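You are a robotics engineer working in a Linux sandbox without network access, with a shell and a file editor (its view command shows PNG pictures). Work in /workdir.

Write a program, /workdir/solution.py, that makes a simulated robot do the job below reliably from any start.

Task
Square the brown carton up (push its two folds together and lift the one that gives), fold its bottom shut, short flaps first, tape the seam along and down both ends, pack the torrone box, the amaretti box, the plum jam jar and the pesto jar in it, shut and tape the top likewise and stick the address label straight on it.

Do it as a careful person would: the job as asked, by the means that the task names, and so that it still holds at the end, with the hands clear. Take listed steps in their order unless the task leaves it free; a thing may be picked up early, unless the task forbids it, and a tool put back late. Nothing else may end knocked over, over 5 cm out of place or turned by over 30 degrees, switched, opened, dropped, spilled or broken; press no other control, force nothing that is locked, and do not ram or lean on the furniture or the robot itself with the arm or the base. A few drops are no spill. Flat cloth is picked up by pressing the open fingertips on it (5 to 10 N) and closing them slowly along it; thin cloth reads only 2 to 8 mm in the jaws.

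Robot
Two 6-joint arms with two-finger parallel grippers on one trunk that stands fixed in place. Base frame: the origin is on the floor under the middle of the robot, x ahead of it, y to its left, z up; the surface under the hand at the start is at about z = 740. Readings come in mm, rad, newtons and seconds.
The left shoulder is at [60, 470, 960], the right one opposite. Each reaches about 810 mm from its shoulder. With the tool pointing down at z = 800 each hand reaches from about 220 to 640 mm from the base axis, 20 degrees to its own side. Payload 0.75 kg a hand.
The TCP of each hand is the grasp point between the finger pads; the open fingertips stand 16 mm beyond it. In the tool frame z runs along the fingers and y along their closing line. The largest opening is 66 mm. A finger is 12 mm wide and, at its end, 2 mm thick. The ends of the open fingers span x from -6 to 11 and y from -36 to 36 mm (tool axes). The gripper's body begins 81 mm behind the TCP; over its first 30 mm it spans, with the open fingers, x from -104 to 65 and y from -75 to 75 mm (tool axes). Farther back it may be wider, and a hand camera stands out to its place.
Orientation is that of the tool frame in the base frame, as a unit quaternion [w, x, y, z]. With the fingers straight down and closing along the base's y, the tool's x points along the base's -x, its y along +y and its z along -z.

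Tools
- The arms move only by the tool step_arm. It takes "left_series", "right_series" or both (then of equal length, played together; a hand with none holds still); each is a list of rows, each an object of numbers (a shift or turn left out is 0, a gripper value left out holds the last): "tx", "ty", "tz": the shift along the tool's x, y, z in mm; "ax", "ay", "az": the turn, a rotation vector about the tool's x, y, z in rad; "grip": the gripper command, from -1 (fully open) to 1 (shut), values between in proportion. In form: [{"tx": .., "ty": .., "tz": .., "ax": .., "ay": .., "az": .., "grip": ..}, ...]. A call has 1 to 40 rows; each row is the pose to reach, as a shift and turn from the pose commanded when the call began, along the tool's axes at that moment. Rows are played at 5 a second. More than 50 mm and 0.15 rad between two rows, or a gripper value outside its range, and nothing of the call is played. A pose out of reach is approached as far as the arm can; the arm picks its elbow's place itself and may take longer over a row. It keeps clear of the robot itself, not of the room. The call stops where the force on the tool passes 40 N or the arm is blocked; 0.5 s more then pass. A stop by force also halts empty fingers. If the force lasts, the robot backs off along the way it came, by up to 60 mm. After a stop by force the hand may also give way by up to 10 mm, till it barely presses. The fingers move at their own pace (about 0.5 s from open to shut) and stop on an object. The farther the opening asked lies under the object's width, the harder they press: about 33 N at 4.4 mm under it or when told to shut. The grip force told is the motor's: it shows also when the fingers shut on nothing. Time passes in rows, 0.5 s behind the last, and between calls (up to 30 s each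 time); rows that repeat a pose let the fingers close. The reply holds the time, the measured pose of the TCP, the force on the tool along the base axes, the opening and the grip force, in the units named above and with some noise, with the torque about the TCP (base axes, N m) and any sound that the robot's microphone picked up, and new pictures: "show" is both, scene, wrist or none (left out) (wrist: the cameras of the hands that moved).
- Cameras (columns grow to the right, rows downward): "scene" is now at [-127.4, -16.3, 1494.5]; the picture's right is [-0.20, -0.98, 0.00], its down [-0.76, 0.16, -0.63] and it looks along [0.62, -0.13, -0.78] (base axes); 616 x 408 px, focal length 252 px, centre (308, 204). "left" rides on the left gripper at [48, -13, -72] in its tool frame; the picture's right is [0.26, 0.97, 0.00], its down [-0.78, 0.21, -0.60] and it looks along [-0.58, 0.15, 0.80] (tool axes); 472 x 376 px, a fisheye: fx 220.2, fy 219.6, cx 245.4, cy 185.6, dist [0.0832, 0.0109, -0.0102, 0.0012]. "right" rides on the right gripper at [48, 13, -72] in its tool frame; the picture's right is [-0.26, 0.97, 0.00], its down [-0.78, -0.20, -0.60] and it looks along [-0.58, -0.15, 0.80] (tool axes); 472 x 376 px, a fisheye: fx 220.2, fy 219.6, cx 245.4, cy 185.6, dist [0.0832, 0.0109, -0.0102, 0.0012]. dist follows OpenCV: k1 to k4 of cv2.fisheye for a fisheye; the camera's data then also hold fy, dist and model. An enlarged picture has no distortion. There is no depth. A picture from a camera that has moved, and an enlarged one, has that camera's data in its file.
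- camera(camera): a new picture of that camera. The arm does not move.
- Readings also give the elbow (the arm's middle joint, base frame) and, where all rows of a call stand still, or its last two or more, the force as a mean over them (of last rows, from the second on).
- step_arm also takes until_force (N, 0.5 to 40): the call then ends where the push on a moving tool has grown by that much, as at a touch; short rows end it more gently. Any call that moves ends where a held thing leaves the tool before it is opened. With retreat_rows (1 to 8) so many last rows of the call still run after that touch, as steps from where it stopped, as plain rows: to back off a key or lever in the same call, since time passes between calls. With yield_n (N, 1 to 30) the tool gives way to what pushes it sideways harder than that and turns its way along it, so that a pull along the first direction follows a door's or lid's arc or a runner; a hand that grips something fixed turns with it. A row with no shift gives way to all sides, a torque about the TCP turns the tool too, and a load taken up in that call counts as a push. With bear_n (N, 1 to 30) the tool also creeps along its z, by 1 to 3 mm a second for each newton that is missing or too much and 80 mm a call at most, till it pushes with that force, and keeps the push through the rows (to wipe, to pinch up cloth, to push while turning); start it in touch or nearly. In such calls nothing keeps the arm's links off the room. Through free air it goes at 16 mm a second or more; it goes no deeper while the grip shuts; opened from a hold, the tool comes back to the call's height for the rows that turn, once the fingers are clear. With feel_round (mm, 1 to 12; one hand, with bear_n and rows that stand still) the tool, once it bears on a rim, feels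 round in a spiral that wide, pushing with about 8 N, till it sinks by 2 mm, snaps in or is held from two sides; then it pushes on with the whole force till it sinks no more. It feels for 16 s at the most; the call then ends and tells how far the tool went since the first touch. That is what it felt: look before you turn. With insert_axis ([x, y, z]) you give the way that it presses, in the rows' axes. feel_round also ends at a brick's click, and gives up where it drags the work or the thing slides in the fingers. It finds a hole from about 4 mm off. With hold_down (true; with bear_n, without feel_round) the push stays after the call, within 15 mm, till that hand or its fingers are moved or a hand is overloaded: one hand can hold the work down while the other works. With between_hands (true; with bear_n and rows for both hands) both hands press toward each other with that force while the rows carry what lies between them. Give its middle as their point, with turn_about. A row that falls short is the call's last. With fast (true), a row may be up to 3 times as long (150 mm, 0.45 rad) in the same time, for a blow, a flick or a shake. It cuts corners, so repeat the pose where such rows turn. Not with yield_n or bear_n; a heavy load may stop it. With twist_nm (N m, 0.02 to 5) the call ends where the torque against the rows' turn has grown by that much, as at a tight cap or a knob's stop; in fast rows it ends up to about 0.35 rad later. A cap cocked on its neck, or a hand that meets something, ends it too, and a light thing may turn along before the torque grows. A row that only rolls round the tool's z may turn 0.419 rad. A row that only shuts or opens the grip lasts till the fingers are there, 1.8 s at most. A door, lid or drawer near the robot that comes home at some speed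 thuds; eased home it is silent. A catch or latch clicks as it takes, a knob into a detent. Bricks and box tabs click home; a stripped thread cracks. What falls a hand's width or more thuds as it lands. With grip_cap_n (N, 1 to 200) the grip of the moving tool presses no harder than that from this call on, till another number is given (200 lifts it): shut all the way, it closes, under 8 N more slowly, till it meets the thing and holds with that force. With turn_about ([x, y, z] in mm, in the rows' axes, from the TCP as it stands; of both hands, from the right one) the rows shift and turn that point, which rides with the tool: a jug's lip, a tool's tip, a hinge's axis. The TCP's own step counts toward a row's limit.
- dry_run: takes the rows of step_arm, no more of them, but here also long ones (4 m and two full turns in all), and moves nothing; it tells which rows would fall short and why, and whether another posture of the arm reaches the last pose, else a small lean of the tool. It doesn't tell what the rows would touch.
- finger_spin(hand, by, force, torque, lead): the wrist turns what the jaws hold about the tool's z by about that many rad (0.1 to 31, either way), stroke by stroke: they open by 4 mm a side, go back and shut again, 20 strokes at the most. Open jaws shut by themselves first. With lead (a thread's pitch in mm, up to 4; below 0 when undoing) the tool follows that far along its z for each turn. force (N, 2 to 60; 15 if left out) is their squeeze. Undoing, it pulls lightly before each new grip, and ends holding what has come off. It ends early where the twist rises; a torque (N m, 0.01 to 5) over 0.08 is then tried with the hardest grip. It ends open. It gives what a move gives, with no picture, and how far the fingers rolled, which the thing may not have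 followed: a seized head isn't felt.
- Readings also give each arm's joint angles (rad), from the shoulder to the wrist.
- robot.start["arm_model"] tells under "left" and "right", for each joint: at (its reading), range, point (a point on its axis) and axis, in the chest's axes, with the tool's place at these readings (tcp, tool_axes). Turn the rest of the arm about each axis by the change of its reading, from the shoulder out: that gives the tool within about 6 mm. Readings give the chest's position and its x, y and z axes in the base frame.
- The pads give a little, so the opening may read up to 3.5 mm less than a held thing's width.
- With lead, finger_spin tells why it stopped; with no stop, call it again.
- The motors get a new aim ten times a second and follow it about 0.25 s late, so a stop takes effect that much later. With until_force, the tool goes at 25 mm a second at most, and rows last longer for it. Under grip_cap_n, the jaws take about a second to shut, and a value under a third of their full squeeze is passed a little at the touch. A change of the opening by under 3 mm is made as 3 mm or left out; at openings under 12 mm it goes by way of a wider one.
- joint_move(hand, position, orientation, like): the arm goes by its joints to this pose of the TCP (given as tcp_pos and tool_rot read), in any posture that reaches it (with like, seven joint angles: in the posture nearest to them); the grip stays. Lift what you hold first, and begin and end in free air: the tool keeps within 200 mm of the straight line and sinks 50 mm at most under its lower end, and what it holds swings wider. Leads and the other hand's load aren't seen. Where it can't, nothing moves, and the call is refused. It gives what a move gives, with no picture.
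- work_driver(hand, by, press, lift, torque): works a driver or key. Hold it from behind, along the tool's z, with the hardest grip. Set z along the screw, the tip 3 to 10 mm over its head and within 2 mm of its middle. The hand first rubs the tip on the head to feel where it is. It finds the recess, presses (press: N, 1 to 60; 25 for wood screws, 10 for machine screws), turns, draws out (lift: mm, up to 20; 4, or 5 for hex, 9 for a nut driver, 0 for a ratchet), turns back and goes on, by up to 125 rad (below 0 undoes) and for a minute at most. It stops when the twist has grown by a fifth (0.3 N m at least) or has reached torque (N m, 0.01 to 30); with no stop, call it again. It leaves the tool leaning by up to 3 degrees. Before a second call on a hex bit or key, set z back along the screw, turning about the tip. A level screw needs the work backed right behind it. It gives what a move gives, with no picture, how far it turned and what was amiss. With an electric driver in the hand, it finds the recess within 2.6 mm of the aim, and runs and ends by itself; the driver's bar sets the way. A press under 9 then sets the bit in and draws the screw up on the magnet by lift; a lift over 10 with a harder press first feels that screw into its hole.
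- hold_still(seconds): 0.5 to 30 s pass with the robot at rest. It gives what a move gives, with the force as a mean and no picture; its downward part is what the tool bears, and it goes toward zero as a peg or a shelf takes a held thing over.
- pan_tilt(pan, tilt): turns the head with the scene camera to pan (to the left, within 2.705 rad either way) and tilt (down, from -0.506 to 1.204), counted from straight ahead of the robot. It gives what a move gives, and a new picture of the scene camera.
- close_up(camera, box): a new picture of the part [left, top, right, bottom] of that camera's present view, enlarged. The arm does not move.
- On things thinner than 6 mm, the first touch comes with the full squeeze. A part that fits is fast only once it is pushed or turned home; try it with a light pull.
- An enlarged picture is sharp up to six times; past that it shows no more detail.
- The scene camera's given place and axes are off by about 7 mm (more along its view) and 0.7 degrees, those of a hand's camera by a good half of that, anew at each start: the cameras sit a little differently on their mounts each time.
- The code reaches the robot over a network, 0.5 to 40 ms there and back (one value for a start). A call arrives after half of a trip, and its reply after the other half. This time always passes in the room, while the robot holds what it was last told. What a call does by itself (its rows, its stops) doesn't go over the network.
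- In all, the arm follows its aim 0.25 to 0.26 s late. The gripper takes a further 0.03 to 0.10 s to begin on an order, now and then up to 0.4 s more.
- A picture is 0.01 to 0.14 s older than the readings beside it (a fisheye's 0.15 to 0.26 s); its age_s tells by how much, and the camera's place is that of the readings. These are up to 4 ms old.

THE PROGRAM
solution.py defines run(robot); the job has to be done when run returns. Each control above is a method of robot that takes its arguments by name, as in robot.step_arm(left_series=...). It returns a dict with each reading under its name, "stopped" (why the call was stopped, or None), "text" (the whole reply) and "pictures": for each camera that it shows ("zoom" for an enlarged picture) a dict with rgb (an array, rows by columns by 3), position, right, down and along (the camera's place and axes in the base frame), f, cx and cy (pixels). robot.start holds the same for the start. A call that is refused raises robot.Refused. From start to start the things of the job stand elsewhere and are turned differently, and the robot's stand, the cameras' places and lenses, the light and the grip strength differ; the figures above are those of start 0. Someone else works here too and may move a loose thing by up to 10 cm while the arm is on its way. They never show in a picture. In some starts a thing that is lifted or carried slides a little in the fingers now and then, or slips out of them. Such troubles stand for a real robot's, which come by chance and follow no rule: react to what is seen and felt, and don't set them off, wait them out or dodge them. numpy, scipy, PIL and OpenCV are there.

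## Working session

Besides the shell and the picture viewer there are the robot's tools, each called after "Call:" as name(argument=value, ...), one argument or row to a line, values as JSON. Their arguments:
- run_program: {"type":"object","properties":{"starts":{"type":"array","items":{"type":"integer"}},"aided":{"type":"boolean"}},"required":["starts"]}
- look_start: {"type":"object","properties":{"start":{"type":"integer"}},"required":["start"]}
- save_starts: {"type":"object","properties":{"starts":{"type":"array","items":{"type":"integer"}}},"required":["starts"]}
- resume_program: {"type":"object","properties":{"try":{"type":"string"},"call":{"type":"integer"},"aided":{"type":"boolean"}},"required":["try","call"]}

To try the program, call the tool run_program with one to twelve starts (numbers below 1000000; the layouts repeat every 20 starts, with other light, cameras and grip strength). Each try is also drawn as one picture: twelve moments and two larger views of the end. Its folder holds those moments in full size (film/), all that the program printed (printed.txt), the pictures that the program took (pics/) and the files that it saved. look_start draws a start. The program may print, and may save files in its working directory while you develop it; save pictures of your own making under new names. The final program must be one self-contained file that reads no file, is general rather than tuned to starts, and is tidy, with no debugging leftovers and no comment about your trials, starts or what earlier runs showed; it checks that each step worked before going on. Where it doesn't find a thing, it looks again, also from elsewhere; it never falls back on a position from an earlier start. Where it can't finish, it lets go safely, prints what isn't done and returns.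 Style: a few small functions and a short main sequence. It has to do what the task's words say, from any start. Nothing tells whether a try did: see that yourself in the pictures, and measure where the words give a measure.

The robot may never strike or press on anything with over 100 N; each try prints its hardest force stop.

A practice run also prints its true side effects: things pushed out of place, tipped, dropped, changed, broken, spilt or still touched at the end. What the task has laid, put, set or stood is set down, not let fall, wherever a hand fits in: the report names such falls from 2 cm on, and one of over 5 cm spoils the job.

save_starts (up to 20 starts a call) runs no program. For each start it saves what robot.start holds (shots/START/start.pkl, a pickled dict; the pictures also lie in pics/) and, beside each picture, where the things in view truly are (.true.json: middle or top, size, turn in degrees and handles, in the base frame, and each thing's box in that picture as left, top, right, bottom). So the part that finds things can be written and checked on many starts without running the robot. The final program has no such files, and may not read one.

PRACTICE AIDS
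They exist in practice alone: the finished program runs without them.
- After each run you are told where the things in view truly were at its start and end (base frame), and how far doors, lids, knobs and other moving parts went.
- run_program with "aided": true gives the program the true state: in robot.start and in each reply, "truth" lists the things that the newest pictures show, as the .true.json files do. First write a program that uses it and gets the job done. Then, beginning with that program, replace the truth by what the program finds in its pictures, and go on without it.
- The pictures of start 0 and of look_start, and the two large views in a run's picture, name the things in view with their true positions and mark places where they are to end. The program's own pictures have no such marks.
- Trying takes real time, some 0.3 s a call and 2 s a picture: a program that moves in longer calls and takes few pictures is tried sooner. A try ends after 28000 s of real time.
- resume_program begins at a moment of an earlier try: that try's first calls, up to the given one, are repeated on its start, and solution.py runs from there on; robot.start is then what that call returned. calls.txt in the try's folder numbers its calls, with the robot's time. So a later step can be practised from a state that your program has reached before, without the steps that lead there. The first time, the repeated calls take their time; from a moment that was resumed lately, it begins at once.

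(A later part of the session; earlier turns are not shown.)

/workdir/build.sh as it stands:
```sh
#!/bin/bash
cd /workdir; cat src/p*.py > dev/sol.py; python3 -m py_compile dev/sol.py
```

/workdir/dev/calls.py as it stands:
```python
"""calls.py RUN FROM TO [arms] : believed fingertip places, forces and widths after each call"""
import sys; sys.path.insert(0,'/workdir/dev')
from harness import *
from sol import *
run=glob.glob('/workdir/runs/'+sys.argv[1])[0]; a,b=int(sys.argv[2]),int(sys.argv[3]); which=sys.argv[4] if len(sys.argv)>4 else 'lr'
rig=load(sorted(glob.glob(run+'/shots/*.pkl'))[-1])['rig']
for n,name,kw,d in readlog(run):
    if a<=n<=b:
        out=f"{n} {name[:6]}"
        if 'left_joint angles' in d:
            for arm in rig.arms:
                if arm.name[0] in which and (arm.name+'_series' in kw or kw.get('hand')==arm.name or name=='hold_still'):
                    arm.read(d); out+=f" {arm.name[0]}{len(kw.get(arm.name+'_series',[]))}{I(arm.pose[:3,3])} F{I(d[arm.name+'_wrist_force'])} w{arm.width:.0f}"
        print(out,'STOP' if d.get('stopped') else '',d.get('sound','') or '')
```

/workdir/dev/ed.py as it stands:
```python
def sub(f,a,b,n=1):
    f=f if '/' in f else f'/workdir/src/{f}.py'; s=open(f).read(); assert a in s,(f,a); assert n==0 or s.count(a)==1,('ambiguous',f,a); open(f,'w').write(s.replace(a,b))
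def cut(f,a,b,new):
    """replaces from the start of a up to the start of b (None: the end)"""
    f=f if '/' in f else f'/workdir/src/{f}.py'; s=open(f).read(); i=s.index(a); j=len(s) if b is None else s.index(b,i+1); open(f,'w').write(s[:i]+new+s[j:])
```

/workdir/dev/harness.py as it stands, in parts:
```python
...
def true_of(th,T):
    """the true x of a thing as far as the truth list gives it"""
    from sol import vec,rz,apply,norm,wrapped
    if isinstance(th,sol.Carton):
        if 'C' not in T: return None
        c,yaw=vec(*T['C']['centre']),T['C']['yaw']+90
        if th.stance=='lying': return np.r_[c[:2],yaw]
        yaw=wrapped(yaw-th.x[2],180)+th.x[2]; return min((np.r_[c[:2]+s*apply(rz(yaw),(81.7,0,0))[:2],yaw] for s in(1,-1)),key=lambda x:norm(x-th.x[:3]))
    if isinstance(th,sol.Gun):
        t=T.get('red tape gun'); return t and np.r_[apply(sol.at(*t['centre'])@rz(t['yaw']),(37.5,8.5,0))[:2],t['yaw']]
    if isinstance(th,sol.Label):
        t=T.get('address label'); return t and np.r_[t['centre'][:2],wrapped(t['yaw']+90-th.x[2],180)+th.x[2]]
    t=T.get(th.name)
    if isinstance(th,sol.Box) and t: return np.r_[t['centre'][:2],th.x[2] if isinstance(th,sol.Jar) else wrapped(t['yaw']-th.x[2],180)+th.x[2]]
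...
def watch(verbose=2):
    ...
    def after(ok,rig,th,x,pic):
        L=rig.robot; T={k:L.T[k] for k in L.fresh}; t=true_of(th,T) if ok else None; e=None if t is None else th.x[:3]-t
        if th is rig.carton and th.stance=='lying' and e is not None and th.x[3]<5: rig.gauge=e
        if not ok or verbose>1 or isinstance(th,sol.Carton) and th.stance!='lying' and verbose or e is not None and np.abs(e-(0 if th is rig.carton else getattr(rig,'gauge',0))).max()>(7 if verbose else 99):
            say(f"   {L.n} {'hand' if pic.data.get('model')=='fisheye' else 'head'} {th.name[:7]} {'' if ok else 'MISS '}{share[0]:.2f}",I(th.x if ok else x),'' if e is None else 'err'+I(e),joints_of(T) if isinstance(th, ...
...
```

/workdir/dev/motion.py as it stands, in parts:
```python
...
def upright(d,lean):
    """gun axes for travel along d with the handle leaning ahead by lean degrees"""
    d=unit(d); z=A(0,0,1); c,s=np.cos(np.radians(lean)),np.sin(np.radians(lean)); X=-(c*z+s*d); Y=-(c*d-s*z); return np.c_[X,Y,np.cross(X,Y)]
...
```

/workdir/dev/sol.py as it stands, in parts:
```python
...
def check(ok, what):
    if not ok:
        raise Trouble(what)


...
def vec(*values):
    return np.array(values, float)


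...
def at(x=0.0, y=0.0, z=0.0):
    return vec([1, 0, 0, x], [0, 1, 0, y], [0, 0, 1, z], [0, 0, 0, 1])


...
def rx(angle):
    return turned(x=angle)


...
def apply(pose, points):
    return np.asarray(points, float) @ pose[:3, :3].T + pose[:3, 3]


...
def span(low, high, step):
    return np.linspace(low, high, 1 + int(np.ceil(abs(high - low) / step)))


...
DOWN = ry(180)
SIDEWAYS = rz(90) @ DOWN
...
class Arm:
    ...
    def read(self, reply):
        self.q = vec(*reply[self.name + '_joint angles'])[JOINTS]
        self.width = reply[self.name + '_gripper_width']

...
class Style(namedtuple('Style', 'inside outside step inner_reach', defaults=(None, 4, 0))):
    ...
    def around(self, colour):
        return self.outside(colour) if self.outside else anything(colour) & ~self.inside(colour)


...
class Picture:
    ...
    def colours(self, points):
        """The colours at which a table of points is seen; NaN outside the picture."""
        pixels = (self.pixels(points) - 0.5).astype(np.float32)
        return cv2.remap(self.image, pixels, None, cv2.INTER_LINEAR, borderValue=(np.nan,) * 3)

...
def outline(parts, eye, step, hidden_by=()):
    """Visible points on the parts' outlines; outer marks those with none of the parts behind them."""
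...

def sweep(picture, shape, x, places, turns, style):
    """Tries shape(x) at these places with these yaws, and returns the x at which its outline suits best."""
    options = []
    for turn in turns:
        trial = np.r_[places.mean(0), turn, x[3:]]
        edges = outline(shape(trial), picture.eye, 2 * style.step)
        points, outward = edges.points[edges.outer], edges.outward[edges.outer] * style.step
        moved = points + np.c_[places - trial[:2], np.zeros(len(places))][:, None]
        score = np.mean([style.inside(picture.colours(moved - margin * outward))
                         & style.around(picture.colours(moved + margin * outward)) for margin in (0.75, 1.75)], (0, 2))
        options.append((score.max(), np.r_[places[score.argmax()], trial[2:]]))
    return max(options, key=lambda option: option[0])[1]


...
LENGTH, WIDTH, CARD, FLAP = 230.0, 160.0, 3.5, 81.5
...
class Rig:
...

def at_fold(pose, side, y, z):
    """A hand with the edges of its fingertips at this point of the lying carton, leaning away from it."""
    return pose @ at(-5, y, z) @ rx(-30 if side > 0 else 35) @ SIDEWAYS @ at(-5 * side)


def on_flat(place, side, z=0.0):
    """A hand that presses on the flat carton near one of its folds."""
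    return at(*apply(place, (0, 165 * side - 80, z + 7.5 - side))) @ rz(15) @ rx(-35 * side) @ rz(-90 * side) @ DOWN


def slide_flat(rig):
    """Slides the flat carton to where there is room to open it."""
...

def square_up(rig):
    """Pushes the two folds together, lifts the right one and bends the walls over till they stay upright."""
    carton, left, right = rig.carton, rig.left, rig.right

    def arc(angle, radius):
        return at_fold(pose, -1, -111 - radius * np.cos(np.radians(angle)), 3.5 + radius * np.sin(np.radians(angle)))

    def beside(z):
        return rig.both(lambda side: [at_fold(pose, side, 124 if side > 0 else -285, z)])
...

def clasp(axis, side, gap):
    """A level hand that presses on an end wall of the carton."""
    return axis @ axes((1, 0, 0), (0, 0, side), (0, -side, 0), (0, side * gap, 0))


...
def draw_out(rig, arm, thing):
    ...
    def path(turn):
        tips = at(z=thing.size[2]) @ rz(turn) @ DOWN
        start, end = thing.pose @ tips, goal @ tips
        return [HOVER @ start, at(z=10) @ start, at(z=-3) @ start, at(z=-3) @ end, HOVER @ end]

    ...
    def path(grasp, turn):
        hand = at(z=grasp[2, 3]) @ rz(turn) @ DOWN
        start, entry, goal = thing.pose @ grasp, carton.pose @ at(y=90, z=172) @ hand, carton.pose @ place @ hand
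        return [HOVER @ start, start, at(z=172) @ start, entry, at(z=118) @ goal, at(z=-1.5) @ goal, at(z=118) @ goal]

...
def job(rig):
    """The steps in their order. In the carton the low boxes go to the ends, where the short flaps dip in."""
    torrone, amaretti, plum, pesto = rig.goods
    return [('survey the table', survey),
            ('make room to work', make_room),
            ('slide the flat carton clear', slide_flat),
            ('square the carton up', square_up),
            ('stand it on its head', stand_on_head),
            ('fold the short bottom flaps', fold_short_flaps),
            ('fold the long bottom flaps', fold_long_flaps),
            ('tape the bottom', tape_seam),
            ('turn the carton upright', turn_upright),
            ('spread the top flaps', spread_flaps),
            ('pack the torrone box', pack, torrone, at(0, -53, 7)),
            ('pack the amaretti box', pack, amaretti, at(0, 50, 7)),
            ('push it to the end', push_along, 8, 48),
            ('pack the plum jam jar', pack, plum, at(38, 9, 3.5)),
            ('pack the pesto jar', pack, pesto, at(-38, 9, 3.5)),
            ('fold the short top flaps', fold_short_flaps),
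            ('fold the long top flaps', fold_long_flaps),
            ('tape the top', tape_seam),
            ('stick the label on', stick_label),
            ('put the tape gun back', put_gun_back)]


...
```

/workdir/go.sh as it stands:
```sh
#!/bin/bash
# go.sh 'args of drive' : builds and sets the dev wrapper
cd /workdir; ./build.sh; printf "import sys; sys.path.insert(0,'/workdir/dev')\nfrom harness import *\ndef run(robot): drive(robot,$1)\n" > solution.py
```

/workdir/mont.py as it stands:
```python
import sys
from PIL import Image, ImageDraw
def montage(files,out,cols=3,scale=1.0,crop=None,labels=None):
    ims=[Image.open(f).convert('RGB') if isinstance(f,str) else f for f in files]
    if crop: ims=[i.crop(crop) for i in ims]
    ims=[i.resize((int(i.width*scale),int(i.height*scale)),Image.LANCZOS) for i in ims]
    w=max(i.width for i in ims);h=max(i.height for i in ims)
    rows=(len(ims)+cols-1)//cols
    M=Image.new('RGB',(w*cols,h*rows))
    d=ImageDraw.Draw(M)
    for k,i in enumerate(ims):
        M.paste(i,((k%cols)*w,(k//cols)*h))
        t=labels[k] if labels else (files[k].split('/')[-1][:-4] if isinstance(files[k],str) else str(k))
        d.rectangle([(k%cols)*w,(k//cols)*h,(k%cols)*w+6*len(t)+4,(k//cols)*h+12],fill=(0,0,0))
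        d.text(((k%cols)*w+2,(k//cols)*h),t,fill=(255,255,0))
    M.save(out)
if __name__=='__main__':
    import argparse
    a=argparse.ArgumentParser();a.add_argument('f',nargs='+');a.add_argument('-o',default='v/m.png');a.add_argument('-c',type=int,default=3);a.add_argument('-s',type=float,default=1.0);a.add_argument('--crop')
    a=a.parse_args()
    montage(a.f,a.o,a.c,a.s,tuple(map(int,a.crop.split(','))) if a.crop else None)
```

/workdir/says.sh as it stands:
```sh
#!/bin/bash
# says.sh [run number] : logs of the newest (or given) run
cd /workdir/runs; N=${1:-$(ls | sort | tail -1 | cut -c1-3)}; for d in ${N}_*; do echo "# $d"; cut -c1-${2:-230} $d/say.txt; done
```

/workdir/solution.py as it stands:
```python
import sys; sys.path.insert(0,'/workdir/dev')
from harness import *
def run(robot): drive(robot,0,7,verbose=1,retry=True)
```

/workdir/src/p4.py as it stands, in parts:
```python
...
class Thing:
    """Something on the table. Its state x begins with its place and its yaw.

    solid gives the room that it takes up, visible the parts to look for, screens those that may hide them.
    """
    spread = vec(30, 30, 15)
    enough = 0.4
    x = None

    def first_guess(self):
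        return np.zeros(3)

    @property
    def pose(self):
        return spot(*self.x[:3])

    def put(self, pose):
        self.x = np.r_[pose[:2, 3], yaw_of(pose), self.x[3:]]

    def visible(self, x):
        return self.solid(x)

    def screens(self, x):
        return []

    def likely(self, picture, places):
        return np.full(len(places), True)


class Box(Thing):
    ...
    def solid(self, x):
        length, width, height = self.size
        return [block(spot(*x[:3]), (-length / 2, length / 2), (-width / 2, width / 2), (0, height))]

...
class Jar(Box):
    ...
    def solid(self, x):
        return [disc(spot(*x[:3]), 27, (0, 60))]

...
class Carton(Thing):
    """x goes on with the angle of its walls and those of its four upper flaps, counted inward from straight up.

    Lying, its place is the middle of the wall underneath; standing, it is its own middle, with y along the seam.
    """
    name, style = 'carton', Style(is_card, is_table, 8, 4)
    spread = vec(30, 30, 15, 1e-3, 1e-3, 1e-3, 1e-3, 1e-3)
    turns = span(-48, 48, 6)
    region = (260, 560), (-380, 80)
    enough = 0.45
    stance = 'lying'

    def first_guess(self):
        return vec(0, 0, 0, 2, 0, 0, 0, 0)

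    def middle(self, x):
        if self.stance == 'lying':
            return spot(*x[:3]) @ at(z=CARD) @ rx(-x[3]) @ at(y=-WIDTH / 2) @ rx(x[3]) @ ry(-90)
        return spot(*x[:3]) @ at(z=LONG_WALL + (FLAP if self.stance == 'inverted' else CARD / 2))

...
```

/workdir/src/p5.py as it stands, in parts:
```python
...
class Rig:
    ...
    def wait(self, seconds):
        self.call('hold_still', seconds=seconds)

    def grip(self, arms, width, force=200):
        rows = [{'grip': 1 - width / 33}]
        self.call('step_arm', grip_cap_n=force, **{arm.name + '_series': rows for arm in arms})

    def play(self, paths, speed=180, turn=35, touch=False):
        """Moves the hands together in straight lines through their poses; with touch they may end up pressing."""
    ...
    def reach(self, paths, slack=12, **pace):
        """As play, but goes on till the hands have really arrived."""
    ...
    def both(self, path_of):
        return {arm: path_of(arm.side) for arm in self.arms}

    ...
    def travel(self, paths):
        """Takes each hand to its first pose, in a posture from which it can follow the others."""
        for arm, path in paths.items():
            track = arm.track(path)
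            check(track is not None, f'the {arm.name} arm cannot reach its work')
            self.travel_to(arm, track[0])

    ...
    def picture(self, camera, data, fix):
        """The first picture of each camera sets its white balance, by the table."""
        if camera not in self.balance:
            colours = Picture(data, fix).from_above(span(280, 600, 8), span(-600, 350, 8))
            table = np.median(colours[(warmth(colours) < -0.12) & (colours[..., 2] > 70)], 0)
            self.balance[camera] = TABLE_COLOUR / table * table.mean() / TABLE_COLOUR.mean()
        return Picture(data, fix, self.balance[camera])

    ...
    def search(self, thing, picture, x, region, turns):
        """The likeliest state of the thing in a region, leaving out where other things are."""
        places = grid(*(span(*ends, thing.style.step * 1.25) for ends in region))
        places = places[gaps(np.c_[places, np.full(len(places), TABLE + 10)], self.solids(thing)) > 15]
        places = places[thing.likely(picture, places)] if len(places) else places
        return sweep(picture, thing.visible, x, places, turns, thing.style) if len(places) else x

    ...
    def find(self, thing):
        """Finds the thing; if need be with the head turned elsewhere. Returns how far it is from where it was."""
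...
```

Call:
run_program(
  starts=[6,19],
  aided=true,
)

```text
start 6: the program ran to its end; ended at 297 s after 291 calls; force stops 0; side effects: none; picture: runs/059_start6/film.png
truly, at the start (base frame, mm): brown carton middle [372.0, -134.0, 742.0], turned -99.0 degrees; torrone box middle [318.0, 86.0, 755.0], turned -98.0 degrees; brown carton inside top [323.0, -126.0, 823.0], turned -99.0 degrees; amaretti box middle [368.0, 254.0, 758.0], turned 61.0 degrees; plum jam jar middle [399.0, 83.0, 770.0], turned -1.0 degrees; pesto jar middle [232.0, 165.0, 770.0], turned -177.0 degrees; address label middle [506.0, 173.0, 815.0], turned -90.0 degrees; brown carton left wall middle [377.0, -99.0, 748.0], turned to 2.0 degrees (shut 90.0, open 0.0); brown carton left bottom flap middle [286.0, -85.0, 748.0], turned to 0.0 degrees (shut 90.0, open 0.0); brown carton front bottom flap middle [277.0, -119.0, 742.0], turned to 0.0 degrees (shut 90.0, open 0.0); brown carton left top flap middle [469.0, -113.0, 748.0], turned to 0.0 degrees (shut 90.0, open 0.0); label feeder middle [532.0, 173.0, 777.0], turned -90.0 degrees; brown carton front top flap middle [467.0, -148.0, 742.0], turned to 0.0 degrees (shut 90.0, open 0.0); brown carton back wall middle [348.0, -292.0, 751.0], turned to 178.0 degrees (shut 90.0, open 0.0); brown carton back bottom flap middle [253.0, -277.0, 751.0], turned to 0.0 degrees (shut 90.0, open 0.0); brown carton back top flap middle [443.0, -306.0, 751.0], turned to 0.0 degrees (shut 90.0, open 0.0)
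truly, at the end (base frame, mm): brown carton middle [309.0, -19.0, 742.0], turned -87.0 degrees; torrone box middle [587.0, 442.0, 755.0], turned -180.0 degrees; brown carton inside top [260.0, -21.0, 823.0], turned -87.0 degrees; amaretti box middle [427.0, 442.0, 758.0], turned 3.0 degrees; plum jam jar middle [585.0, 352.0, 770.0], turned -1.0 degrees; pesto jar middle [302.0, 443.0, 770.0], turned -172.0 degrees; address label middle [506.0, 173.0, 815.0], turned -90.0 degrees; brown carton left wall middle [307.0, 23.0, 776.0], turned to 22.5 degrees (shut 90.0, open 0.0); brown carton left top flap middle [400.0, 28.0, 776.0], turned to 0.3 degrees (shut 90.0, open 0.0); brown carton left bottom flap middle [215.0, 18.0, 776.0], turned to -0.1 degrees (shut 90.0, open 0.0); brown carton front top flap middle [405.0, -14.0, 742.0], turned to 0.1 degrees (shut 90.0, open 0.0); brown carton front bottom flap middle [213.0, -24.0, 742.0], turned to 0.0 degrees (shut 90.0, open 0.0); label feeder middle [532.0, 173.0, 777.0], turned -90.0 degrees; brown carton back wall middle [317.0, -166.0, 807.0], turned to 157.5 degrees (shut 90.0, open 0.0); brown carton back top flap middle [413.0, -161.0, 807.0], turned to 0.0 degrees (shut 90.0, open 0.0); brown carton back bottom flap middle [220.0, -171.0, 807.0], turned to 0.0 degrees (shut 90.0, open 0.0)
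truly, parts that move: brown carton left wall turns from 90 (shut) to 0 (open) degrees: 2 at the start, 2 to 92.1 on the way, 22.5 at the end; brown carton left bottom flap turns from 90 (shut) to 0 (open) degrees: 0 at the start, -0.1 to 0 on the way, -0.1 at the end; brown carton front bottom flap turns from 90 (shut) to 0 (open) degrees: 0 at the start, 0 to 0 on the way, 0 at the end; brown carton left top flap turns from 90 (shut) to 0 (open) degrees: 0 at the start, 0 to 0.3 on the way, 0.3 at the end; brown carton front top flap turns from 90 (shut) to 0 (open) degrees: 0 at the start, 0 to 0.1 on the way, 0.1 at the end; brown carton back wall turns from 90 (shut) to 0 (open) degrees: 178 at the start, 87.9 to 178 on the way, 157.5 at the end; brown carton back bottom flap turns from 90 (shut) to 0 (open) degrees: 0 at the start, 0 to 0 on the way, 0 at the end; brown carton back top flap turns from 90 (shut) to 0 (open) degrees: 0 at the start, 0 to 0 on the way, 0 at the end

start 19: the program ran to its end; ended at 389 s after 364 calls; force stops 0; side effects: none; picture: runs/059_start19/film.png
truly, at the start (base frame, mm): brown carton middle [386.0, -151.0, 742.0], turned -124.0 degrees; torrone box middle [296.0, 94.0, 755.0], turned -91.0 degrees; brown carton inside top [345.0, -124.0, 823.0], turned -124.0 degrees; amaretti box middle [393.0, 90.0, 758.0], turned -89.0 degrees; plum jam jar middle [262.0, 219.0, 770.0], turned -55.0 degrees; pesto jar middle [380.0, 220.0, 770.0], turned -88.0 degrees; address label middle [490.0, 82.0, 815.0], turned -77.0 degrees; brown carton left wall middle [405.0, -122.0, 748.0], turned to 2.0 degrees (shut 90.0, open 0.0); brown carton left top flap middle [482.0, -174.0, 748.0], turned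 to 0.0 degrees (shut 90.0, open 0.0); brown carton front top flap middle [466.0, -205.0, 742.0], turned to 0.0 degrees (shut 90.0, open 0.0); brown carton back wall middle [297.0, -284.0, 751.0], turned to 178.0 degrees (shut 90.0, open 0.0); brown carton left bottom flap middle [329.0, -71.0, 748.0], turned to 0.0 degrees (shut 90.0, open 0.0); brown carton front bottom flap middle [306.0, -98.0, 742.0], turned to 0.0 degrees (shut 90.0, open 0.0); brown carton back top flap middle [377.0, -338.0, 751.0], turned to 0.0 degrees (shut 90.0, open 0.0); brown carton back bottom flap middle [217.0, -231.0, 751.0], turned to 0.0 degrees (shut 90.0, open 0.0); label feeder middle [515.0, 88.0, 777.0], turned -77.0 degrees
truly, at the end (base frame, mm): brown carton middle [325.0, -26.0, 742.0], turned -92.0 degrees; torrone box middle [588.0, 455.0, 755.0], turned 3.0 degrees; brown carton inside top [275.0, -24.0, 823.0], turned -92.0 degrees; amaretti box middle [428.0, 439.0, 758.0], turned 0.0 degrees; plum jam jar middle [583.0, 378.0, 770.0], turned -55.0 degrees; pesto jar middle [314.0, 442.0, 770.0], turned -88.0 degrees; address label middle [490.0, 82.0, 815.0], turned -77.0 degrees; brown carton left bottom flap middle [234.0, 34.0, 799.0], turned to 0.0 degrees (shut 90.0, open 0.0); brown carton left wall middle [326.0, 32.0, 799.0], turned to 42.6 degrees (shut 90.0, open 0.0); brown carton right bottom flap middle [227.0, -198.0, 796.0], turned to 0.0 degrees (shut 90.0, open 0.0); brown carton right wall middle [320.0, -201.0, 796.0], turned to 42.6 degrees (shut 90.0, open 0.0); brown carton back wall middle [321.0, -143.0, 854.0], turned to 137.4 degrees (shut 90.0, open 0.0); brown carton back bottom flap middle [225.0, -140.0, 854.0], turned to 0.0 degrees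 (shut 90.0, open 0.0); brown carton front bottom flap middle [228.0, -23.0, 742.0], turned to 0.0 degrees (shut 90.0, open 0.0); brown carton left top flap middle [419.0, 29.0, 799.0], turned to 0.1 degrees (shut 90.0, open 0.0); brown carton right top flap middle [412.0, -203.0, 796.0], turned to 0.0 degrees (shut 90.0, open 0.0)
truly, parts that move: brown carton left wall turns from 90 (shut) to 0 (open) degrees: 2 at the start, 2 to 91.8 on the way, 42.6 at the end; brown carton left top flap turns from 90 (shut) to 0 (open) degrees: 0 at the start, 0 to 0.1 on the way, 0.1 at the end; brown carton front top flap turns from 90 (shut) to 0 (open) degrees: 0 at the start, 0 to 0.1 on the way, 0.1 at the end; brown carton back wall turns from 90 (shut) to 0 (open) degrees: 178 at the start, 88.2 to 178 on the way, 137.4 at the end; brown carton left bottom flap turns from 90 (shut) to 0 (open) degrees: 0 at the start, 0 to 0 on the way, 0 at the end; brown carton front bottom flap turns from 90 (shut) to 0 (open) degrees: 0 at the start, 0 to 0 on the way, 0 at the end; brown carton back top flap turns from 90 (shut) to 0 (open) degrees: 0 at the start, 0 to 0 on the way, 0 at the end; brown carton back bottom flap turns from 90 (shut) to 0 (open) degrees: 0 at the start, 0 to 0 on the way, 0 at the end
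```

```bash
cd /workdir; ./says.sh
```

```text
# 059_start19
   96 head tape gu 0.78 [398 -522 0] err[3 4 -1] 
   98 head label 0.96 [493 88 13] err[3 6 0] 
   100 head torrone 0.93 [298 99 -91] err[2 5 -0] 
   102 head amarett 1.00 [395 96 -89] err[2 6 0] 
   104 head plum ja 0.51 [377 225 0] err[115 6 0] 
   106 head pesto j 0.56 [263 224 -0] err[-117 4 0] 
== 0 call 110 t 99 real 102
   111 head tape gu 0.77 [398 -522 0] err[3 4 -1] 
   114 hand tape gu 1.00 [392 -521 2] err[-4 5 1] 
   118 hand tape gu 0.97 [400 -521 1] err[5 5 0] 
   132 hand tape gu 0.97 [463 -582 14] err[9 5 0] 
   133 head torrone 0.96 [298 99 -91] err[2 5 -0] 
   140 hand torrone 0.73 [297 102 -94] err[1 8 -3] 
   155 hand torrone 0.99 [587 462 3] err[-1 7 0] 
   156 head amarett 1.00 [395 96 -89] err[2 6 0] 
   164 hand amarett 0.62 [387 99 -86] err[2 8 -0] 
   167 hand amarett 0.81 [388 96 -86] err[3 5 -0] 
   171 hand amarett 0.85 [387 97 -86] err[2 6 0] 
   RETRY 172 'a hand is held up') make_room:1390 set_aside:1385 move_to:1325 carry:1308 take:1294 reach:766
   177 head tape gu 0.77 [458 -583 13] err[4 5 -1] 
   178 head amarett 1.00 [388 99 -85] err[2 6 -0] 
   186 hand amarett 0.88 [376 101 -78] err[1 7 -0] 
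   189 hand amarett 0.89 [377 99 -79] err[2 5 -1] 
   193 hand amarett 0.83 [377 99 -78] err[2 5 -0] 
   207 hand amarett 0.54 [434 445 -1] err[6 6 -1] 
   208 head torrone 0.75 [589 466 2] err[1 11 -1] 
   209 head plum ja 0.60 [259 222 -0] err[-3 3 0] 
   212 hand plum ja 0.74 [254 220 -0] err[-8 1 0] 
   215 hand plum ja 0.74 [258 221 -0] err[-4 2 0] 
   228 hand plum ja 0.72 [578 383 0] err[-5 5 0] 
   229 head pesto j 0.47 [381 227 0] err[1 7 0] 
   232 hand pesto j 0.74 [371 226 0] err[-9 6 0] 
   236 hand pesto j 0.76 [377 224 0] err[-3 4 0] 
   250 hand pesto j 0.71 [308 445 -0] err[-6 3 0] 
== 1 call 251 t 232 real 230
== 2 call 279 t 262 real 259
   300 head carton MISS 0.21 [304 -162 11 78 -0 0 -0 -0]  k137 l43
   302 head carton 0.49 [282 -85 -1 78 -0 0 -0 -0] err[-43 -59 1] k137 l43
== 3 call 303 t 300 real 300
   308 head carton 0.49 [282 -85 -1 78 -0 0 -0 -0] err[-43 -59 1] k137 l43
  ! 309 right hand out of reach, approached as far as the arm can row 4 (row 4: the arm would meet the robot's body; short by 17.0 mm and 0.0 rad)
   RETRY 309 'a hand is held up') stand_on_head:1133 roll_over:1123 reach:766
  ! 311 right hand out of reach, approached as far as the arm can row 1 (row 1: the arm would meet the robot's body; short by 8.0 mm and 0.0 rad)
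   326 head carton 0.48 [282 -85 -1 78 -0 0 -0 -0] err[-43 -59 1] k137 l43
  ! 327 left hand out of reach, approached as far as the arm can row 4 (row 4: the arm would meet the robot's body; short by 5.0 mm and 0.0 rad)
  ! 327 right hand out of reach, approached as far as the arm can row 4 (row 4: the arm would meet the robot's body; short by 20.0 mm and 0.0 rad)
   RETRY 327 'a hand is held up') stand_on_head:1133 roll_over:1123 reach:766
  ! 329 right hand out of reach, approached as far as the arm can row 1 (row 1: the arm would meet the robot's body; short by 12.0 mm and 0.0 rad)
   344 head carton 0.48 [282 -85 -1 78 -0 0 -0 -0] err[-43 -59 1] k137 l43
  ! 345 right hand out of reach, approached as far as the arm can row 4 (row 4: the arm would meet the robot's body; short by 19.0 mm and 0.0 rad)
   RETRY 345 'a hand is held up') stand_on_head:1133 roll_over:1123 reach:766
  ! 347 right hand out of reach, approached as far as the arm can row 1 (row 1: the arm would meet the robot's body; short by 4.0 mm and 0.0 rad)
   362 head carton 0.49 [282 -85 -1 78 -0 0 -0 -0] err[-43 -59 1] k137 l43
  ! 363 left hand out of reach, approached as far as the arm can row 4 (row 4: the arm would meet the robot's body; short by 3.0 mm and 0.0 rad)
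  ! 363 right hand out of reach, approached as far as the arm can row 4 (row 4: the arm would meet the robot's body; short by 18.0 mm and 0.0 rad)
FAIL 4 Trouble('a hand is held up') call 363 @insist:1617 stand_on_head:1133 roll_over:1123 reach:766 check:24
# 059_start6
   5 head carton 0.63 [383 -129 -9 2 0 0 -0 -0] err[11 5 0] k178
   103 head plum ja 0.81 [227 168 0] err[-172 85 0] 
   105 head pesto j 0.67 [389 84 0] err[157 -81 0] 
== 0 call 109 t 100 real 100
== 1 call 213 t 206 real 202
== 2 call 228 t 222 real 217
   247 head carton MISS 0.09 [361 -138 11 78 -0 0 -0 -0]  k136 l44
   249 head carton MISS 0.23 [281 -48 35 78 -0 0 -0 -0]  k136 l44
   250 head carton MISS 0.21 [320 -60 0 78 -0 0 -0 -0]  k136 l44
   253 head carton MISS 0.19 [321 -58 -1 78 -0 0 -0 -0]  k136 l44
   254 head carton MISS 0.20 [320 -60 0 78 -0 0 -0 -0]  k136 l44
   RETRY 255 'the carton is not to be seen') square_up:1101 find:923
   263 head carton MISS 0.03 [351 -178 3 78 -0 0 -0 -0]  k158 l22 r22
   265 head carton MISS 0.42 [221 -28 5 78 -0 0 -0 -0]  k158 l22 r22
   266 head carton MISS 0.19 [240 -80 -48 78 -0 0 -0 -0]  k158 l22 r22
   269 head carton 0.55 [229 -93 3 78 -0 -0 -0 -0] err[-80 -74 -0] k158 l22 r22
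   RETRY 270 'the carton was moved') square_up:1082
  !! refused 275 joint_move it found no way there; nothing moved
  !! refused 276 joint_move it found no way there; nothing moved
  !! refused 277 joint_move it found no way there; nothing moved
   RETRY 277 'the robot refused a move (it found no way there; nothing moved)') square_up:1081 travel:844 travel_to:837 swing:830 swing:830 swing:829
  !! refused 282 joint_move it found no way there; nothing moved
  !! refused 283 joint_move it found no way there; nothing moved
  !! refused 284 joint_move it found no way there; nothing moved
FAIL 3 Trouble('the robot refused a move (it found no way there; nothing moved)') call 284 @insist:1617 square_up:1081 travel:844 travel_to:837 swing:830 swing:830 swing:829 check:24
```

```bash
cd /workdir; python3 dev/calls.py 059_start6 228 247; python3 dev/calls.py 059_start19 284 300; cat runs/035_start14/solution.py; cat runs/035_start14/say.txt | cut -c1-200; tail -12 runs/034_start14/solution.py;  cat runs/034_start14/say.txt | cut -c1-200
```

```text
228 hold_s l0[337 -17 819] F[3 -7 -4] w0 r0[328 -488 813] F[-1 0 -5] w0  
229 step_a l1[337 -17 819] F[5 -7 -4] w56 r1[328 -488 813] F[0 -0 -3] w56  
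230 joint_ l0[330 -30 812] F[-5 6 2] w56  
231 joint_ l0[329 -38 807] F[-5 7 1] w56  
232 joint_ r0[322 -457 808] F[4 -2 -4] w56  
233 close_  
234 step_a l2[328 -39 762] F[-0 0 2] w56 r2[320 -457 763] F[0 -1 2] w56  
235 step_a l5[329 -40 743] F[-4 7 11] w57 r5[320 -455 744] F[-11 -4 29] w57  
236 step_a r1[319 -455 751] F[4 -1 -4] w56  
237 step_a r1[322 -455 748] F[1 -2 3] w56  
238 step_a l5[340 -45 743] F[-5 16 10] w56 r5[323 -446 746] F[2 -12 1] w56  
239 step_a r17[329 -426 814] F[2 -19 3] w56  
240 step_a l2[343 -38 744] F[6 -3 -1] w56 r2[323 -417 830] F[-1 -5 -4] w56  
241 step_a r19[330 -280 904] F[1 -5 21] w56  
242 step_a l8[329 136 928] F[6 -3 -0] w56  
243 step_a r15[324 -165 839] F[-4 -2 1] w56  
244 hold_s l0[328 138 927] F[5 -4 -1] w56 r0[325 -164 839] F[-2 -3 2] w56  
245 step_a r14[323 -247 929] F[-0 1 -4] w56  
246 step_a r5[324 -417 929] F[-5 1 -0] w56  
247 close_  
284 close_  
285 step_a l2[331 -64 764] F[0 -0 4] w56 r2[321 -479 763] F[1 -1 3] w56  
286 step_a l1[331 -64 762] F[1 -2 2] w56 r1[319 -478 761] F[-2 2 3] w56  
287 step_a r1[322 -481 761] F[-0 1 -4] w56  
288 step_a l4[334 -65 743] F[-5 10 12] w56 r4[324 -483 743] F[-7 -2 26] w57  
289 step_a r1[324 -484 751] F[4 -1 -5] w56  
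290 step_a r2[322 -480 747] F[1 -1 3] w56  
291 step_a l5[343 -72 744] F[-3 15 11] w56 r5[327 -473 746] F[3 -11 -5] w56  
292 step_a r17[331 -452 814] F[3 -18 2] w56  
293 step_a l2[347 -64 744] F[5 -3 -1] w56 r2[324 -442 829] F[-1 -4 -5] w56  
294 step_a r19[331 -304 903] F[-3 -5 22] w56  
295 step_a l8[335 111 924] F[3 -4 -0] w56  
296 step_a r15[328 -192 839] F[-4 -4 2] w56  
297 hold_s l0[334 112 924] F[3 -3 -0] w56 r0[329 -192 839] F[-4 -3 2] w56  
298 step_a r14[326 -272 928] F[0 -0 -4] w56  
299 step_a r5[328 -442 928] F[-5 2 -0] w56  
300 close_  
import sys; sys.path.insert(0,'/workdir/dev')
from motion import *
def run(robot):
    b=Bot(Log(robot)); b.head(-0.15,0.9)
    look=lambda t:(b.zoom((360,-20,820),420),b.state(t),say('     tips',b.L.p+b.L.R@A(8,0,16),b.R.p+b.R.R@A(-2,0,16)))
    RD=frame([0,0,-1],[-1,0,0]); x,y=361,-54
    RL=Rx(-30)@RD; RR=Rx(35)@RD; both=('left','right')
    def arc(t,r=156): t=np.radians(t); return tipped((x,y-115+4-r*np.cos(t),743.5+r*np.sin(t)),RR,-2)
    b.L.goal=tipped((x,y+117,746),RL,8); b.R.goal=arc(90)
    for a in (b.L,b.R): a.qc,a.dirn=a.plan([a.goal])[0]
    b.move(right=[arc(90,152)],speed=20,press=both)
    b.move([tipped((x,y+135,760),RL,8),tipped((x,y+330,950),RL,8)]); look('no stop')
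    b.move(right=[arc(t,152) for t in (100,110,120)],speed=50,press=both); look(120)
    b.move(right=[arc(t,154) for t in (130,140)],speed=50,press=both); look(140)
    b.move(right=[arc(t,160) for t in (130,120,110)]+[arc(100,190)],speed=50); look('free')
no stop t150 C [356 -53 742] -90.0 0 kBf=0 ktf=0 kw=86 fBf=0 lBf=0 ltf=0 lw=94 rBf=-0 rtf=-0 rw=94 FL [-0.  0. -3.] FR [-3. -3. 13.]
     tips [360.1 275.5 949.2] [ 368.2 -160.6  906.5]
120 t152 C [357 -51 742] -90.0 0 kBf=0 ktf=0 kw=58 fBf=0 lBf=0 ltf=0 lw=122 rBf=-0 rtf=-0 rw=122 FL [-1. -0. -3.] FR [-4. -6.  2.]
     tips [359.8 275.8 949.7] [368.2 -87.3 877.9]
140 t154 C [360 -33 742] -91.0 0 kBf=0 ktf=0 kw=45 fBf=0 ltf=0 lw=135 rBf=-0 rtf=-0 rw=135 FL [ 0. -1. -4.] FR [-5. -9. 11.]
     tips [360.2 275.8 950.2] [371.8 -42.4 856.7]
free t158 C [359 -25 742] -90.0 0 kBf=0 ktf=0 kw=102 fBf=0 lBf=0 ltf=0 lw=78 rBf=-0 rtf=-0 rw=78 FL [ 0. -1. -2.] FR [ 1.  0. -3.]
     tips [360.9 275.7 951.1] [ 362.7 -129.2  930.6]
from motion import *
def run(robot):
    b=Bot(Log(robot)); b.head(-0.15,0.9)
    look=lambda t:(b.zoom((360,-60,820),420),b.state(t),say('     tips',b.L.p+b.L.R@A(8,0,16),b.R.p+b.R.R@A(-2,0,16)))
    RD=frame([0,0,-1],[-1,0,0]); x,y=361,-54
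    RL=Rx(-30)@RD; RR=Rx(35)@RD; both=('left','right')
    def arc(t,r=156): t=np.radians(t); return tipped((x,y-115+4-r*np.cos(t),743.5+r*np.sin(t)),RR,-2)
    b.L.goal=tipped((x,y+117,746),RL,8); b.R.goal=arc(90)
    for a in (b.L,b.R): a.qc,a.dirn=a.plan([a.goal])[0]
    b.move(right=[arc(80,175),arc(60,200),arc(30,210)],speed=60); look('free'); b.read(robot.hold_still(seconds=10)); look('later')
    b.move([tipped((x,y+125,760),RL,8),tipped((x,y+230,900),RL,8)])
    b.move(right=[arc(15,200),arc(15,140)]+[arc(t,140) for t in (30,45,60,75,90)],speed=50); look('no stop')
free t151 C [354 -57 742] -90.0 0 ktf=0 kw=140 fBf=0 lBf=0 ltf=0 lw=40 rBf=-0 rtf=-0 rw=40 FL [-1.  1.  1.] FR [2. 1. 3.]
     tips [362.6  63.3 747. ] [ 364.9 -343.3  851.2]
later t161 C [354 -57 742] -90.0 0 ktf=0 kw=140 fBf=0 lBf=0 ltf=0 lw=40 rBf=-0 rtf=-0 rw=40 FL [0. 1. 1.] FR [ 0. -0.  3.]
     tips [362.6  62.5 747.6] [ 364.  -344.1  849.5]
no stop t170 C [357  -7 742] -91.0 0 kBf=0 ktf=0 kw=140 lBf=0 ltf=0 lw=40 rBf=-0 rtf=-0 rw=40 FL [ 4. -3. -2.] FR [-4. -4. -0.]
     tips [359.4 175.6 899. ] [ 363.3 -166.9  882.7]
```

```bash
cd /workdir; sed -i "s/(arm.name+'_series' in kw or kw.get('hand')==arm.name or name=='hold_still')/(arm.name+'_series' in kw or kw.get('hand')==arm.name or name=='hold_still' or 'a' in which)/" dev/calls.py; python3 dev/calls.py 059_start6 240 243 lra; python3 dev/calls.py 059_start19 293 296 lra; ls runs/059_start6/film; python3 mont.py runs/059_start6/pics/$(ls runs/059_start6/pics | grep zoom.png | sed -n '17p') runs/059_start19/pics/$(ls runs/059_start19/pics | grep zoom.png | tail -1) -c 2 -s 0.9 -o v/a.png
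```

```text
240 step_a l2[343 -38 744] F[6 -3 -1] w56 r2[323 -417 830] F[-1 -5 -4] w56  
241 step_a l0[343 -38 744] F[5 0 -2] w56 r19[330 -280 904] F[1 -5 21] w56  
242 step_a l8[329 136 928] F[6 -3 -0] w56 r0[329 -278 904] F[1 -2 18] w56  
243 step_a l0[328 137 927] F[4 -3 -1] w56 r15[324 -165 839] F[-4 -2 1] w56  
293 step_a l2[347 -64 744] F[5 -3 -1] w56 r2[324 -442 829] F[-1 -4 -5] w56  
294 step_a l0[346 -63 744] F[5 -2 -1] w56 r19[331 -304 903] F[-3 -5 22] w56  
295 step_a l8[335 111 924] F[3 -4 -0] w56 r0[331 -302 903] F[-1 -3 21] w56  
296 step_a l0[334 112 923] F[3 -4 -1] w56 r15[328 -192 839] F[-4 -4 2] w56  
00_0s.png
01_22s.png
02_45s.png
03_79s.png
04_98s.png
05_99s.png
06_141s.png
07_176s.png
08_248s.png
09_276s.png
10_277s.png
11_297s.png
```

View /workdir/v/a.png

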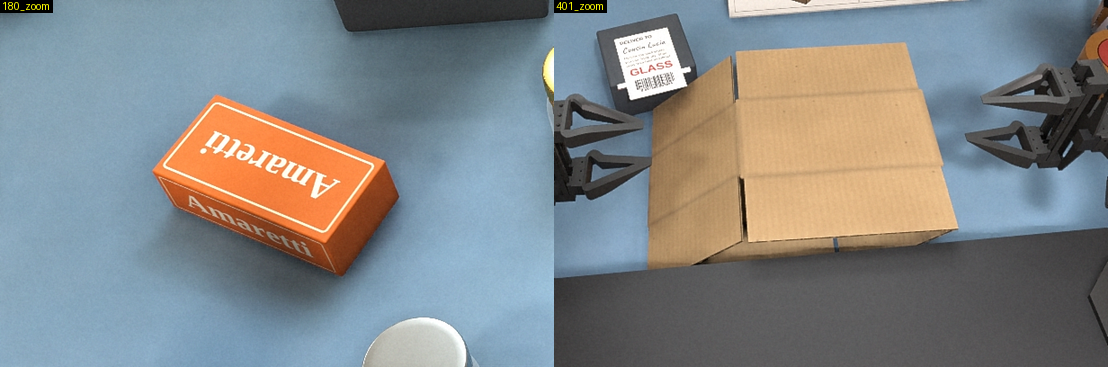

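```bash
cd /workdir; cat > /tmp/e.py <<'E'
import sys; sys.path.insert(0,'/workdir/dev')
from ed import *
cut('p3','def sweep',None,'''def sweep(picture, shape, trials, places, style):
    """Tries the shape in each trial state at all these places, and returns the state in which its outline suits best."""
    options = []
    for trial in trials:
        edges = outline(shape(np.r_[places.mean(0), trial]), picture.eye, 2 * style.step)
        points, outward = edges.points[edges.outer], edges.outward[edges.outer] * style.step
        moved = points + np.c_[places - places.mean(0), np.zeros(len(places))][:, None]
        score = np.mean([style.inside(picture.colours(moved - margin * outward))
                         & style.around(picture.colours(moved + margin * outward)) for margin in (0.75, 1.75)], (0, 2))
        options.append((score.max(), np.r_[places[score.argmax()], trial]))
    return max(options, key=lambda option: option[0])[1]


''')
sub('p4','''    def visible(self, x):
        return self.solid(x)
''','''    def variants(self, x):
        return [x[3:]]

    def visible(self, x):
        return self.solid(x)
''')
sub('p4','''    spread = vec(30, 30, 15, 1e-3, 1e-3, 1e-3, 1e-3, 1e-3)
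''','')
sub('p4','''    def middle(self, x):
        if self.stance == 'lying':''','''    @property
    def spread(self):
        walls, flaps = {'flat': (1e-3, 1e-3), 'lying': (5, 1e-3), 'inverted': (3, 3), 'upright': (1e-3, 3)}[self.stance]
        return vec(30, 30, 15, walls, *[flaps] * 4)

    def variants(self, x):
        return [np.r_[angle, x[4:]] for angle in span(6, 86, 10)] if self.stance == 'lying' else [x[3:]]

    def middle(self, x):
        if self.stance in ('flat', 'lying'):''')
sub('p4',"    stance = 'lying'\n","    stance = 'flat'\n")
sub('p5',"        return sweep(picture, thing.visible, x, places, turns, thing.style) if len(places) else x",
"""        trials = [np.r_[turn, variant] for turn in turns for variant in thing.variants(x)]
        return sweep(picture, thing.visible, trials, places, thing.style) if len(places) else x""")
cut('p7','def at_fold','def on_flat','''def at_fold(pose, side, y, z, lean=None):
    """A hand with the edges of its fingertips at this point of the lying carton, leaning away from it."""
    return pose @ at(-5, y, z) @ rx(lean or (-30 if side > 0 else 35)) @ SIDEWAYS @ at(-5 * side)


''')
cut('p7','def square_up','def clasp','''def pop_open(rig):
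    """Pushes the two folds together and lifts the right one till the walls stand upright."""
    carton, left, right = rig.carton, rig.left, rig.right

    def arc(angle, radius=156):
        return at_fold(pose, -1, -111 - radius * np.cos(np.radians(angle)), 3.5 + radius * np.sin(np.radians(angle)))

    def beside(z):
        return rig.both(lambda side: [at_fold(pose, side, 124 if side > 0 else -285, z)])

    slide_flat(rig)
    pose = carton.pose
    rig.grip(rig.arms, 56)
    rig.travel({left: beside(70)[left] + beside(5)[left], right: beside(70)[right] + [arc(0), arc(90)]})
    check(rig.find(carton) < 15, 'the carton was moved')
    pose = carton.pose
    rig.reach(beside(25))
    rig.play(beside(1), speed=30, touch=True)
    pose = at(z=right.pose[2, 3] - beside(5.5)[right][0][2, 3]) @ pose
    rig.play({right: [at_fold(pose, -1, -285, 14)]})
    rig.reach({right: [at_fold(pose, -1, -283, 9.5)]}, speed=20)
    carton.stance = 'lying'
    rig.play({left: [at_fold(carton.pose, 1, 110, 4)], right: [at_fold(pose, -1, -265, 9.5)]}, speed=20, touch=True)
    rig.play({right: [at_fold(pose, -1, y, z) for y, z in ((-260, 20), (-255, 35), (-245, 55), (-235, 75))]},
             speed=25, touch=True)
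    check(-266 < apply(inv(pose) @ right.pose, (-5, 0, 0))[1] < -244, 'the right fold does not give')
    rig.play({left: [at_fold(carton.pose, 1, 117, 5)], right: [arc(35)]}, speed=50, touch=True)
    rig.play({right: [arc(angle) for angle in span(45, 88, 9)]}, speed=50, touch=True)
    rig.wait(6)
    rig.play({right: [arc(angle) for angle in (78, 68, 58)] + [arc(45, 165), arc(30, 200)]}, speed=80)
    rig.play({left: [at_fold(pose, 1, 130, 15), at_fold(pose, 1, 190, 90)], right: [arc(28, 215), arc(35, 260)]})


def astride_corner(pose, angle, press):
    """A hand with one finger on the right wall, which stands at this angle, and the other pressing on the top."""
    lean, tilt = min(45, 90 - angle / 2), np.radians(angle)
    z = 7 + WIDTH * np.sin(tilt) - 36 * np.sin(np.radians(lean))
    y = -LENGTH / 2 - CARD / np.sin(tilt) - (z - CARD) / np.tan(tilt)
    return pose @ at(0, y, z - press) @ rx(lean) @ DOWN @ at(y=18)


def overbend(rig):
    """Bends the walls well past upright, so that they spring back no farther than that."""
    carton, left, right = rig.carton, rig.left, rig.right

    def stop(y, z):
        return at_fold(carton.pose, 1, y, z, -39)

    def sweep_over(first, last):
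        return [astride_corner(carton.pose, angle, np.interp(angle, (75, 95, 115, 140), (-3, 12, 11, 4)))
                for angle in span(first, last, 8)]

    def beside(gap):
        return astride_corner(carton.pose, carton.x[3], -3) @ at(z=-gap) @ at(y=-4)

    rig.grip([left], 56)
    rig.grip([right], 36)
    rig.travel({left: [stop(180, 80), stop(117, 5)], right: [beside(90), *sweep_over(carton.x[3], 140)]})
    check(rig.find(carton) < 15, 'the carton was moved')
    rig.reach({left: [stop(126, 12)], right: [beside(35)]})
    rig.play({left: [stop(115, 4)], right: [beside(0)]}, speed=40, touch=True)
    rig.play({right: sweep_over(carton.x[3], 99)}, speed=50, touch=True)
    rig.wait(8)
    rig.play({left: [stop(140, 18), stop(300, 170)]})
    rig.play({right: sweep_over(105, 140)}, speed=40, touch=True)
    rig.wait(6)
    rig.play({right: [astride_corner(carton.pose, angle, press) for angle, press in ((125, 0), (110, -6), (95, -45))]},
             speed=50)
    rig.play({right: [at(y=-170) @ right.pose]})


def square_up(rig):
    carton = rig.carton
    rig.find(carton)
    if carton.x[3] < 12:
        carton.stance, carton.x[3] = 'flat', 2
        pop_open(rig)
        rig.find(carton)
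    check(carton.x[3] > 12, 'the carton stays flat')
    if carton.x[3] < 68:
        overbend(rig)
        rig.find(carton)
    check(carton.x[3] > 68, 'the walls fall back')


''')
sub('p8',"at(z=-3) @ start, at(z=-3) @ end","at(z=-6) @ start, at(z=-6) @ end")
sub('p9',"""            ('slide the flat carton clear', slide_flat),
""","""            ('slide the flat carton clear', slide_flat),
""")
E
python3 /tmp/e.py; python3 - <<'E'
s=open('/workdir/dev/harness.py').read()
s=s.replace("if th.stance=='lying': return","if th.stance in('flat','lying'): return").replace("th.stance=='lying' and e is not None and th.x[3]<5","th.stance=='flat' and e is not None").replace("th.stance!='lying' and verbose","th.stance!='flat' and verbose").replace("isinstance(th,sol.Carton) and th.stance!='flat' and verbose or e is not None and","isinstance(th,sol.Carton) and th.stance!='flat' and verbose or e is not None and hasattr(rig,'gun_home') and")
open('/workdir/dev/harness.py','w').write(s)
E
./go.sh "3,7,ck='059_start19',verbose=1"; sed -i 's/def run(robot): drive(robot,/def run(robot): drive(robot,setup=lambda rig:setattr(rig.carton,"stance","flat"),**dict(zip(("first","last"),(3,7))),/; s/,3,7,/,/' solution.py; cat solution.py
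```

```text
import sys; sys.path.insert(0,'/workdir/dev')
from harness import *
def run(robot): drive(robot,setup=lambda rig:setattr(rig.carton,"stance","flat"),**dict(zip(("first","last"),(3,7))),ck='059_start19',verbose=1)
```

Call:
resume_program(
  try="059_start19",
  call=279,
  aided=true,
)

```text
start 19: the program ran to its end; ended at 491 s after 135 calls; force stops 0; side effects: none; picture: runs/060_start19/film.png
truly, at the start (base frame, mm): brown carton middle [386.0, -151.0, 742.0], turned -124.0 degrees; torrone box middle [296.0, 94.0, 755.0], turned -91.0 degrees; brown carton inside top [345.0, -124.0, 823.0], turned -124.0 degrees; amaretti box middle [393.0, 90.0, 758.0], turned -89.0 degrees; plum jam jar middle [262.0, 219.0, 770.0], turned -55.0 degrees; pesto jar middle [380.0, 220.0, 770.0], turned -88.0 degrees; address label middle [490.0, 82.0, 815.0], turned -77.0 degrees; brown carton left wall middle [405.0, -122.0, 748.0], turned to 2.0 degrees (shut 90.0, open 0.0); brown carton left top flap middle [482.0, -174.0, 748.0], turned to 0.0 degrees (shut 90.0, open 0.0); brown carton front top flap middle [466.0, -205.0, 742.0], turned to 0.0 degrees (shut 90.0, open 0.0); brown carton back wall middle [297.0, -284.0, 751.0], turned to 178.0 degrees (shut 90.0, open 0.0); brown carton left bottom flap middle [329.0, -71.0, 748.0], turned to 0.0 degrees (shut 90.0, open 0.0); brown carton front bottom flap middle [306.0, -98.0, 742.0], turned to 0.0 degrees (shut 90.0, open 0.0); brown carton back top flap middle [377.0, -338.0, 751.0], turned to 0.0 degrees (shut 90.0, open 0.0); brown carton back bottom flap middle [217.0, -231.0, 751.0], turned to 0.0 degrees (shut 90.0, open 0.0); label feeder middle [515.0,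 88.0, 777.0], turned -77.0 degrees
truly, at the end (base frame, mm): brown carton middle [295.0, -223.0, 876.0], turned -61.0 degrees; torrone box middle [588.0, 455.0, 755.0], turned 3.0 degrees; brown carton inside top [367.0, -183.0, 926.0], turned -61.0 degrees; amaretti box middle [428.0, 439.0, 758.0], turned 0.0 degrees; plum jam jar middle [583.0, 378.0, 770.0], turned -55.0 degrees; pesto jar middle [314.0, 442.0, 770.0], turned -88.0 degrees; address label middle [490.0, 82.0, 815.0], turned -77.0 degrees; brown carton right wall middle [425.0, -289.0, 876.0], turned to 87.6 degrees (shut 90.0, open 0.0); brown carton left wall middle [312.0, -84.0, 876.0], turned to 87.6 degrees (shut 90.0, open 0.0); brown carton right bottom flap middle [407.0, -252.0, 924.0], turned to 96.6 degrees (shut 90.0, open 0.0); brown carton left bottom flap middle [330.0, -120.0, 926.0], turned to 93.4 degrees (shut 90.0, open 0.0); brown carton front bottom flap middle [324.0, -207.0, 957.0], turned to 53.1 degrees (shut 90.0, open 0.0); brown carton right top flap middle [425.0, -289.0, 784.0], turned to 0.0 degrees (shut 90.0, open 0.0); brown carton left top flap middle [312.0, -84.0, 784.0], turned to 0.0 degrees (shut 90.0, open 0.0); brown carton back bottom flap middle [413.0, -165.0, 957.0], turned to 53.1 degrees (shut 90.0, open 0.0); brown carton back wall middle [442.0, -150.0, 876.0], turned to 92.4 degrees (shut 90.0, open 0.0)
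truly, parts that move: brown carton left wall turns from 90 (shut) to 0 (open) degrees: 2 at the start, 2 to 135 on the way, 87.6 at the end; brown carton left top flap turns from 90 (shut) to 0 (open) degrees: 0 at the start, 0 to 0 on the way, 0 at the end; brown carton front top flap turns from 90 (shut) to 0 (open) degrees: 0 at the start, 0 to 1.6 on the way, 0.9 at the end; brown carton back wall turns from 90 (shut) to 0 (open) degrees: 178 at the start, 45 to 178 on the way, 92.4 at the end; brown carton left bottom flap turns from 90 (shut) to 0 (open) degrees: 0 at the start, 0 to 153.6 on the way, 93.4 at the end; brown carton front bottom flap turns from 90 (shut) to 0 (open) degrees: 0 at the start, 0 to 90.4 on the way, 53.1 at the end; brown carton back top flap turns from 90 (shut) to 0 (open) degrees: 0 at the start, 0 to 1.4 on the way, 0.6 at the end; brown carton back bottom flap turns from 90 (shut) to 0 (open) degrees: 0 at the start, 0 to 90.5 on the way, 53.1 at the end
```

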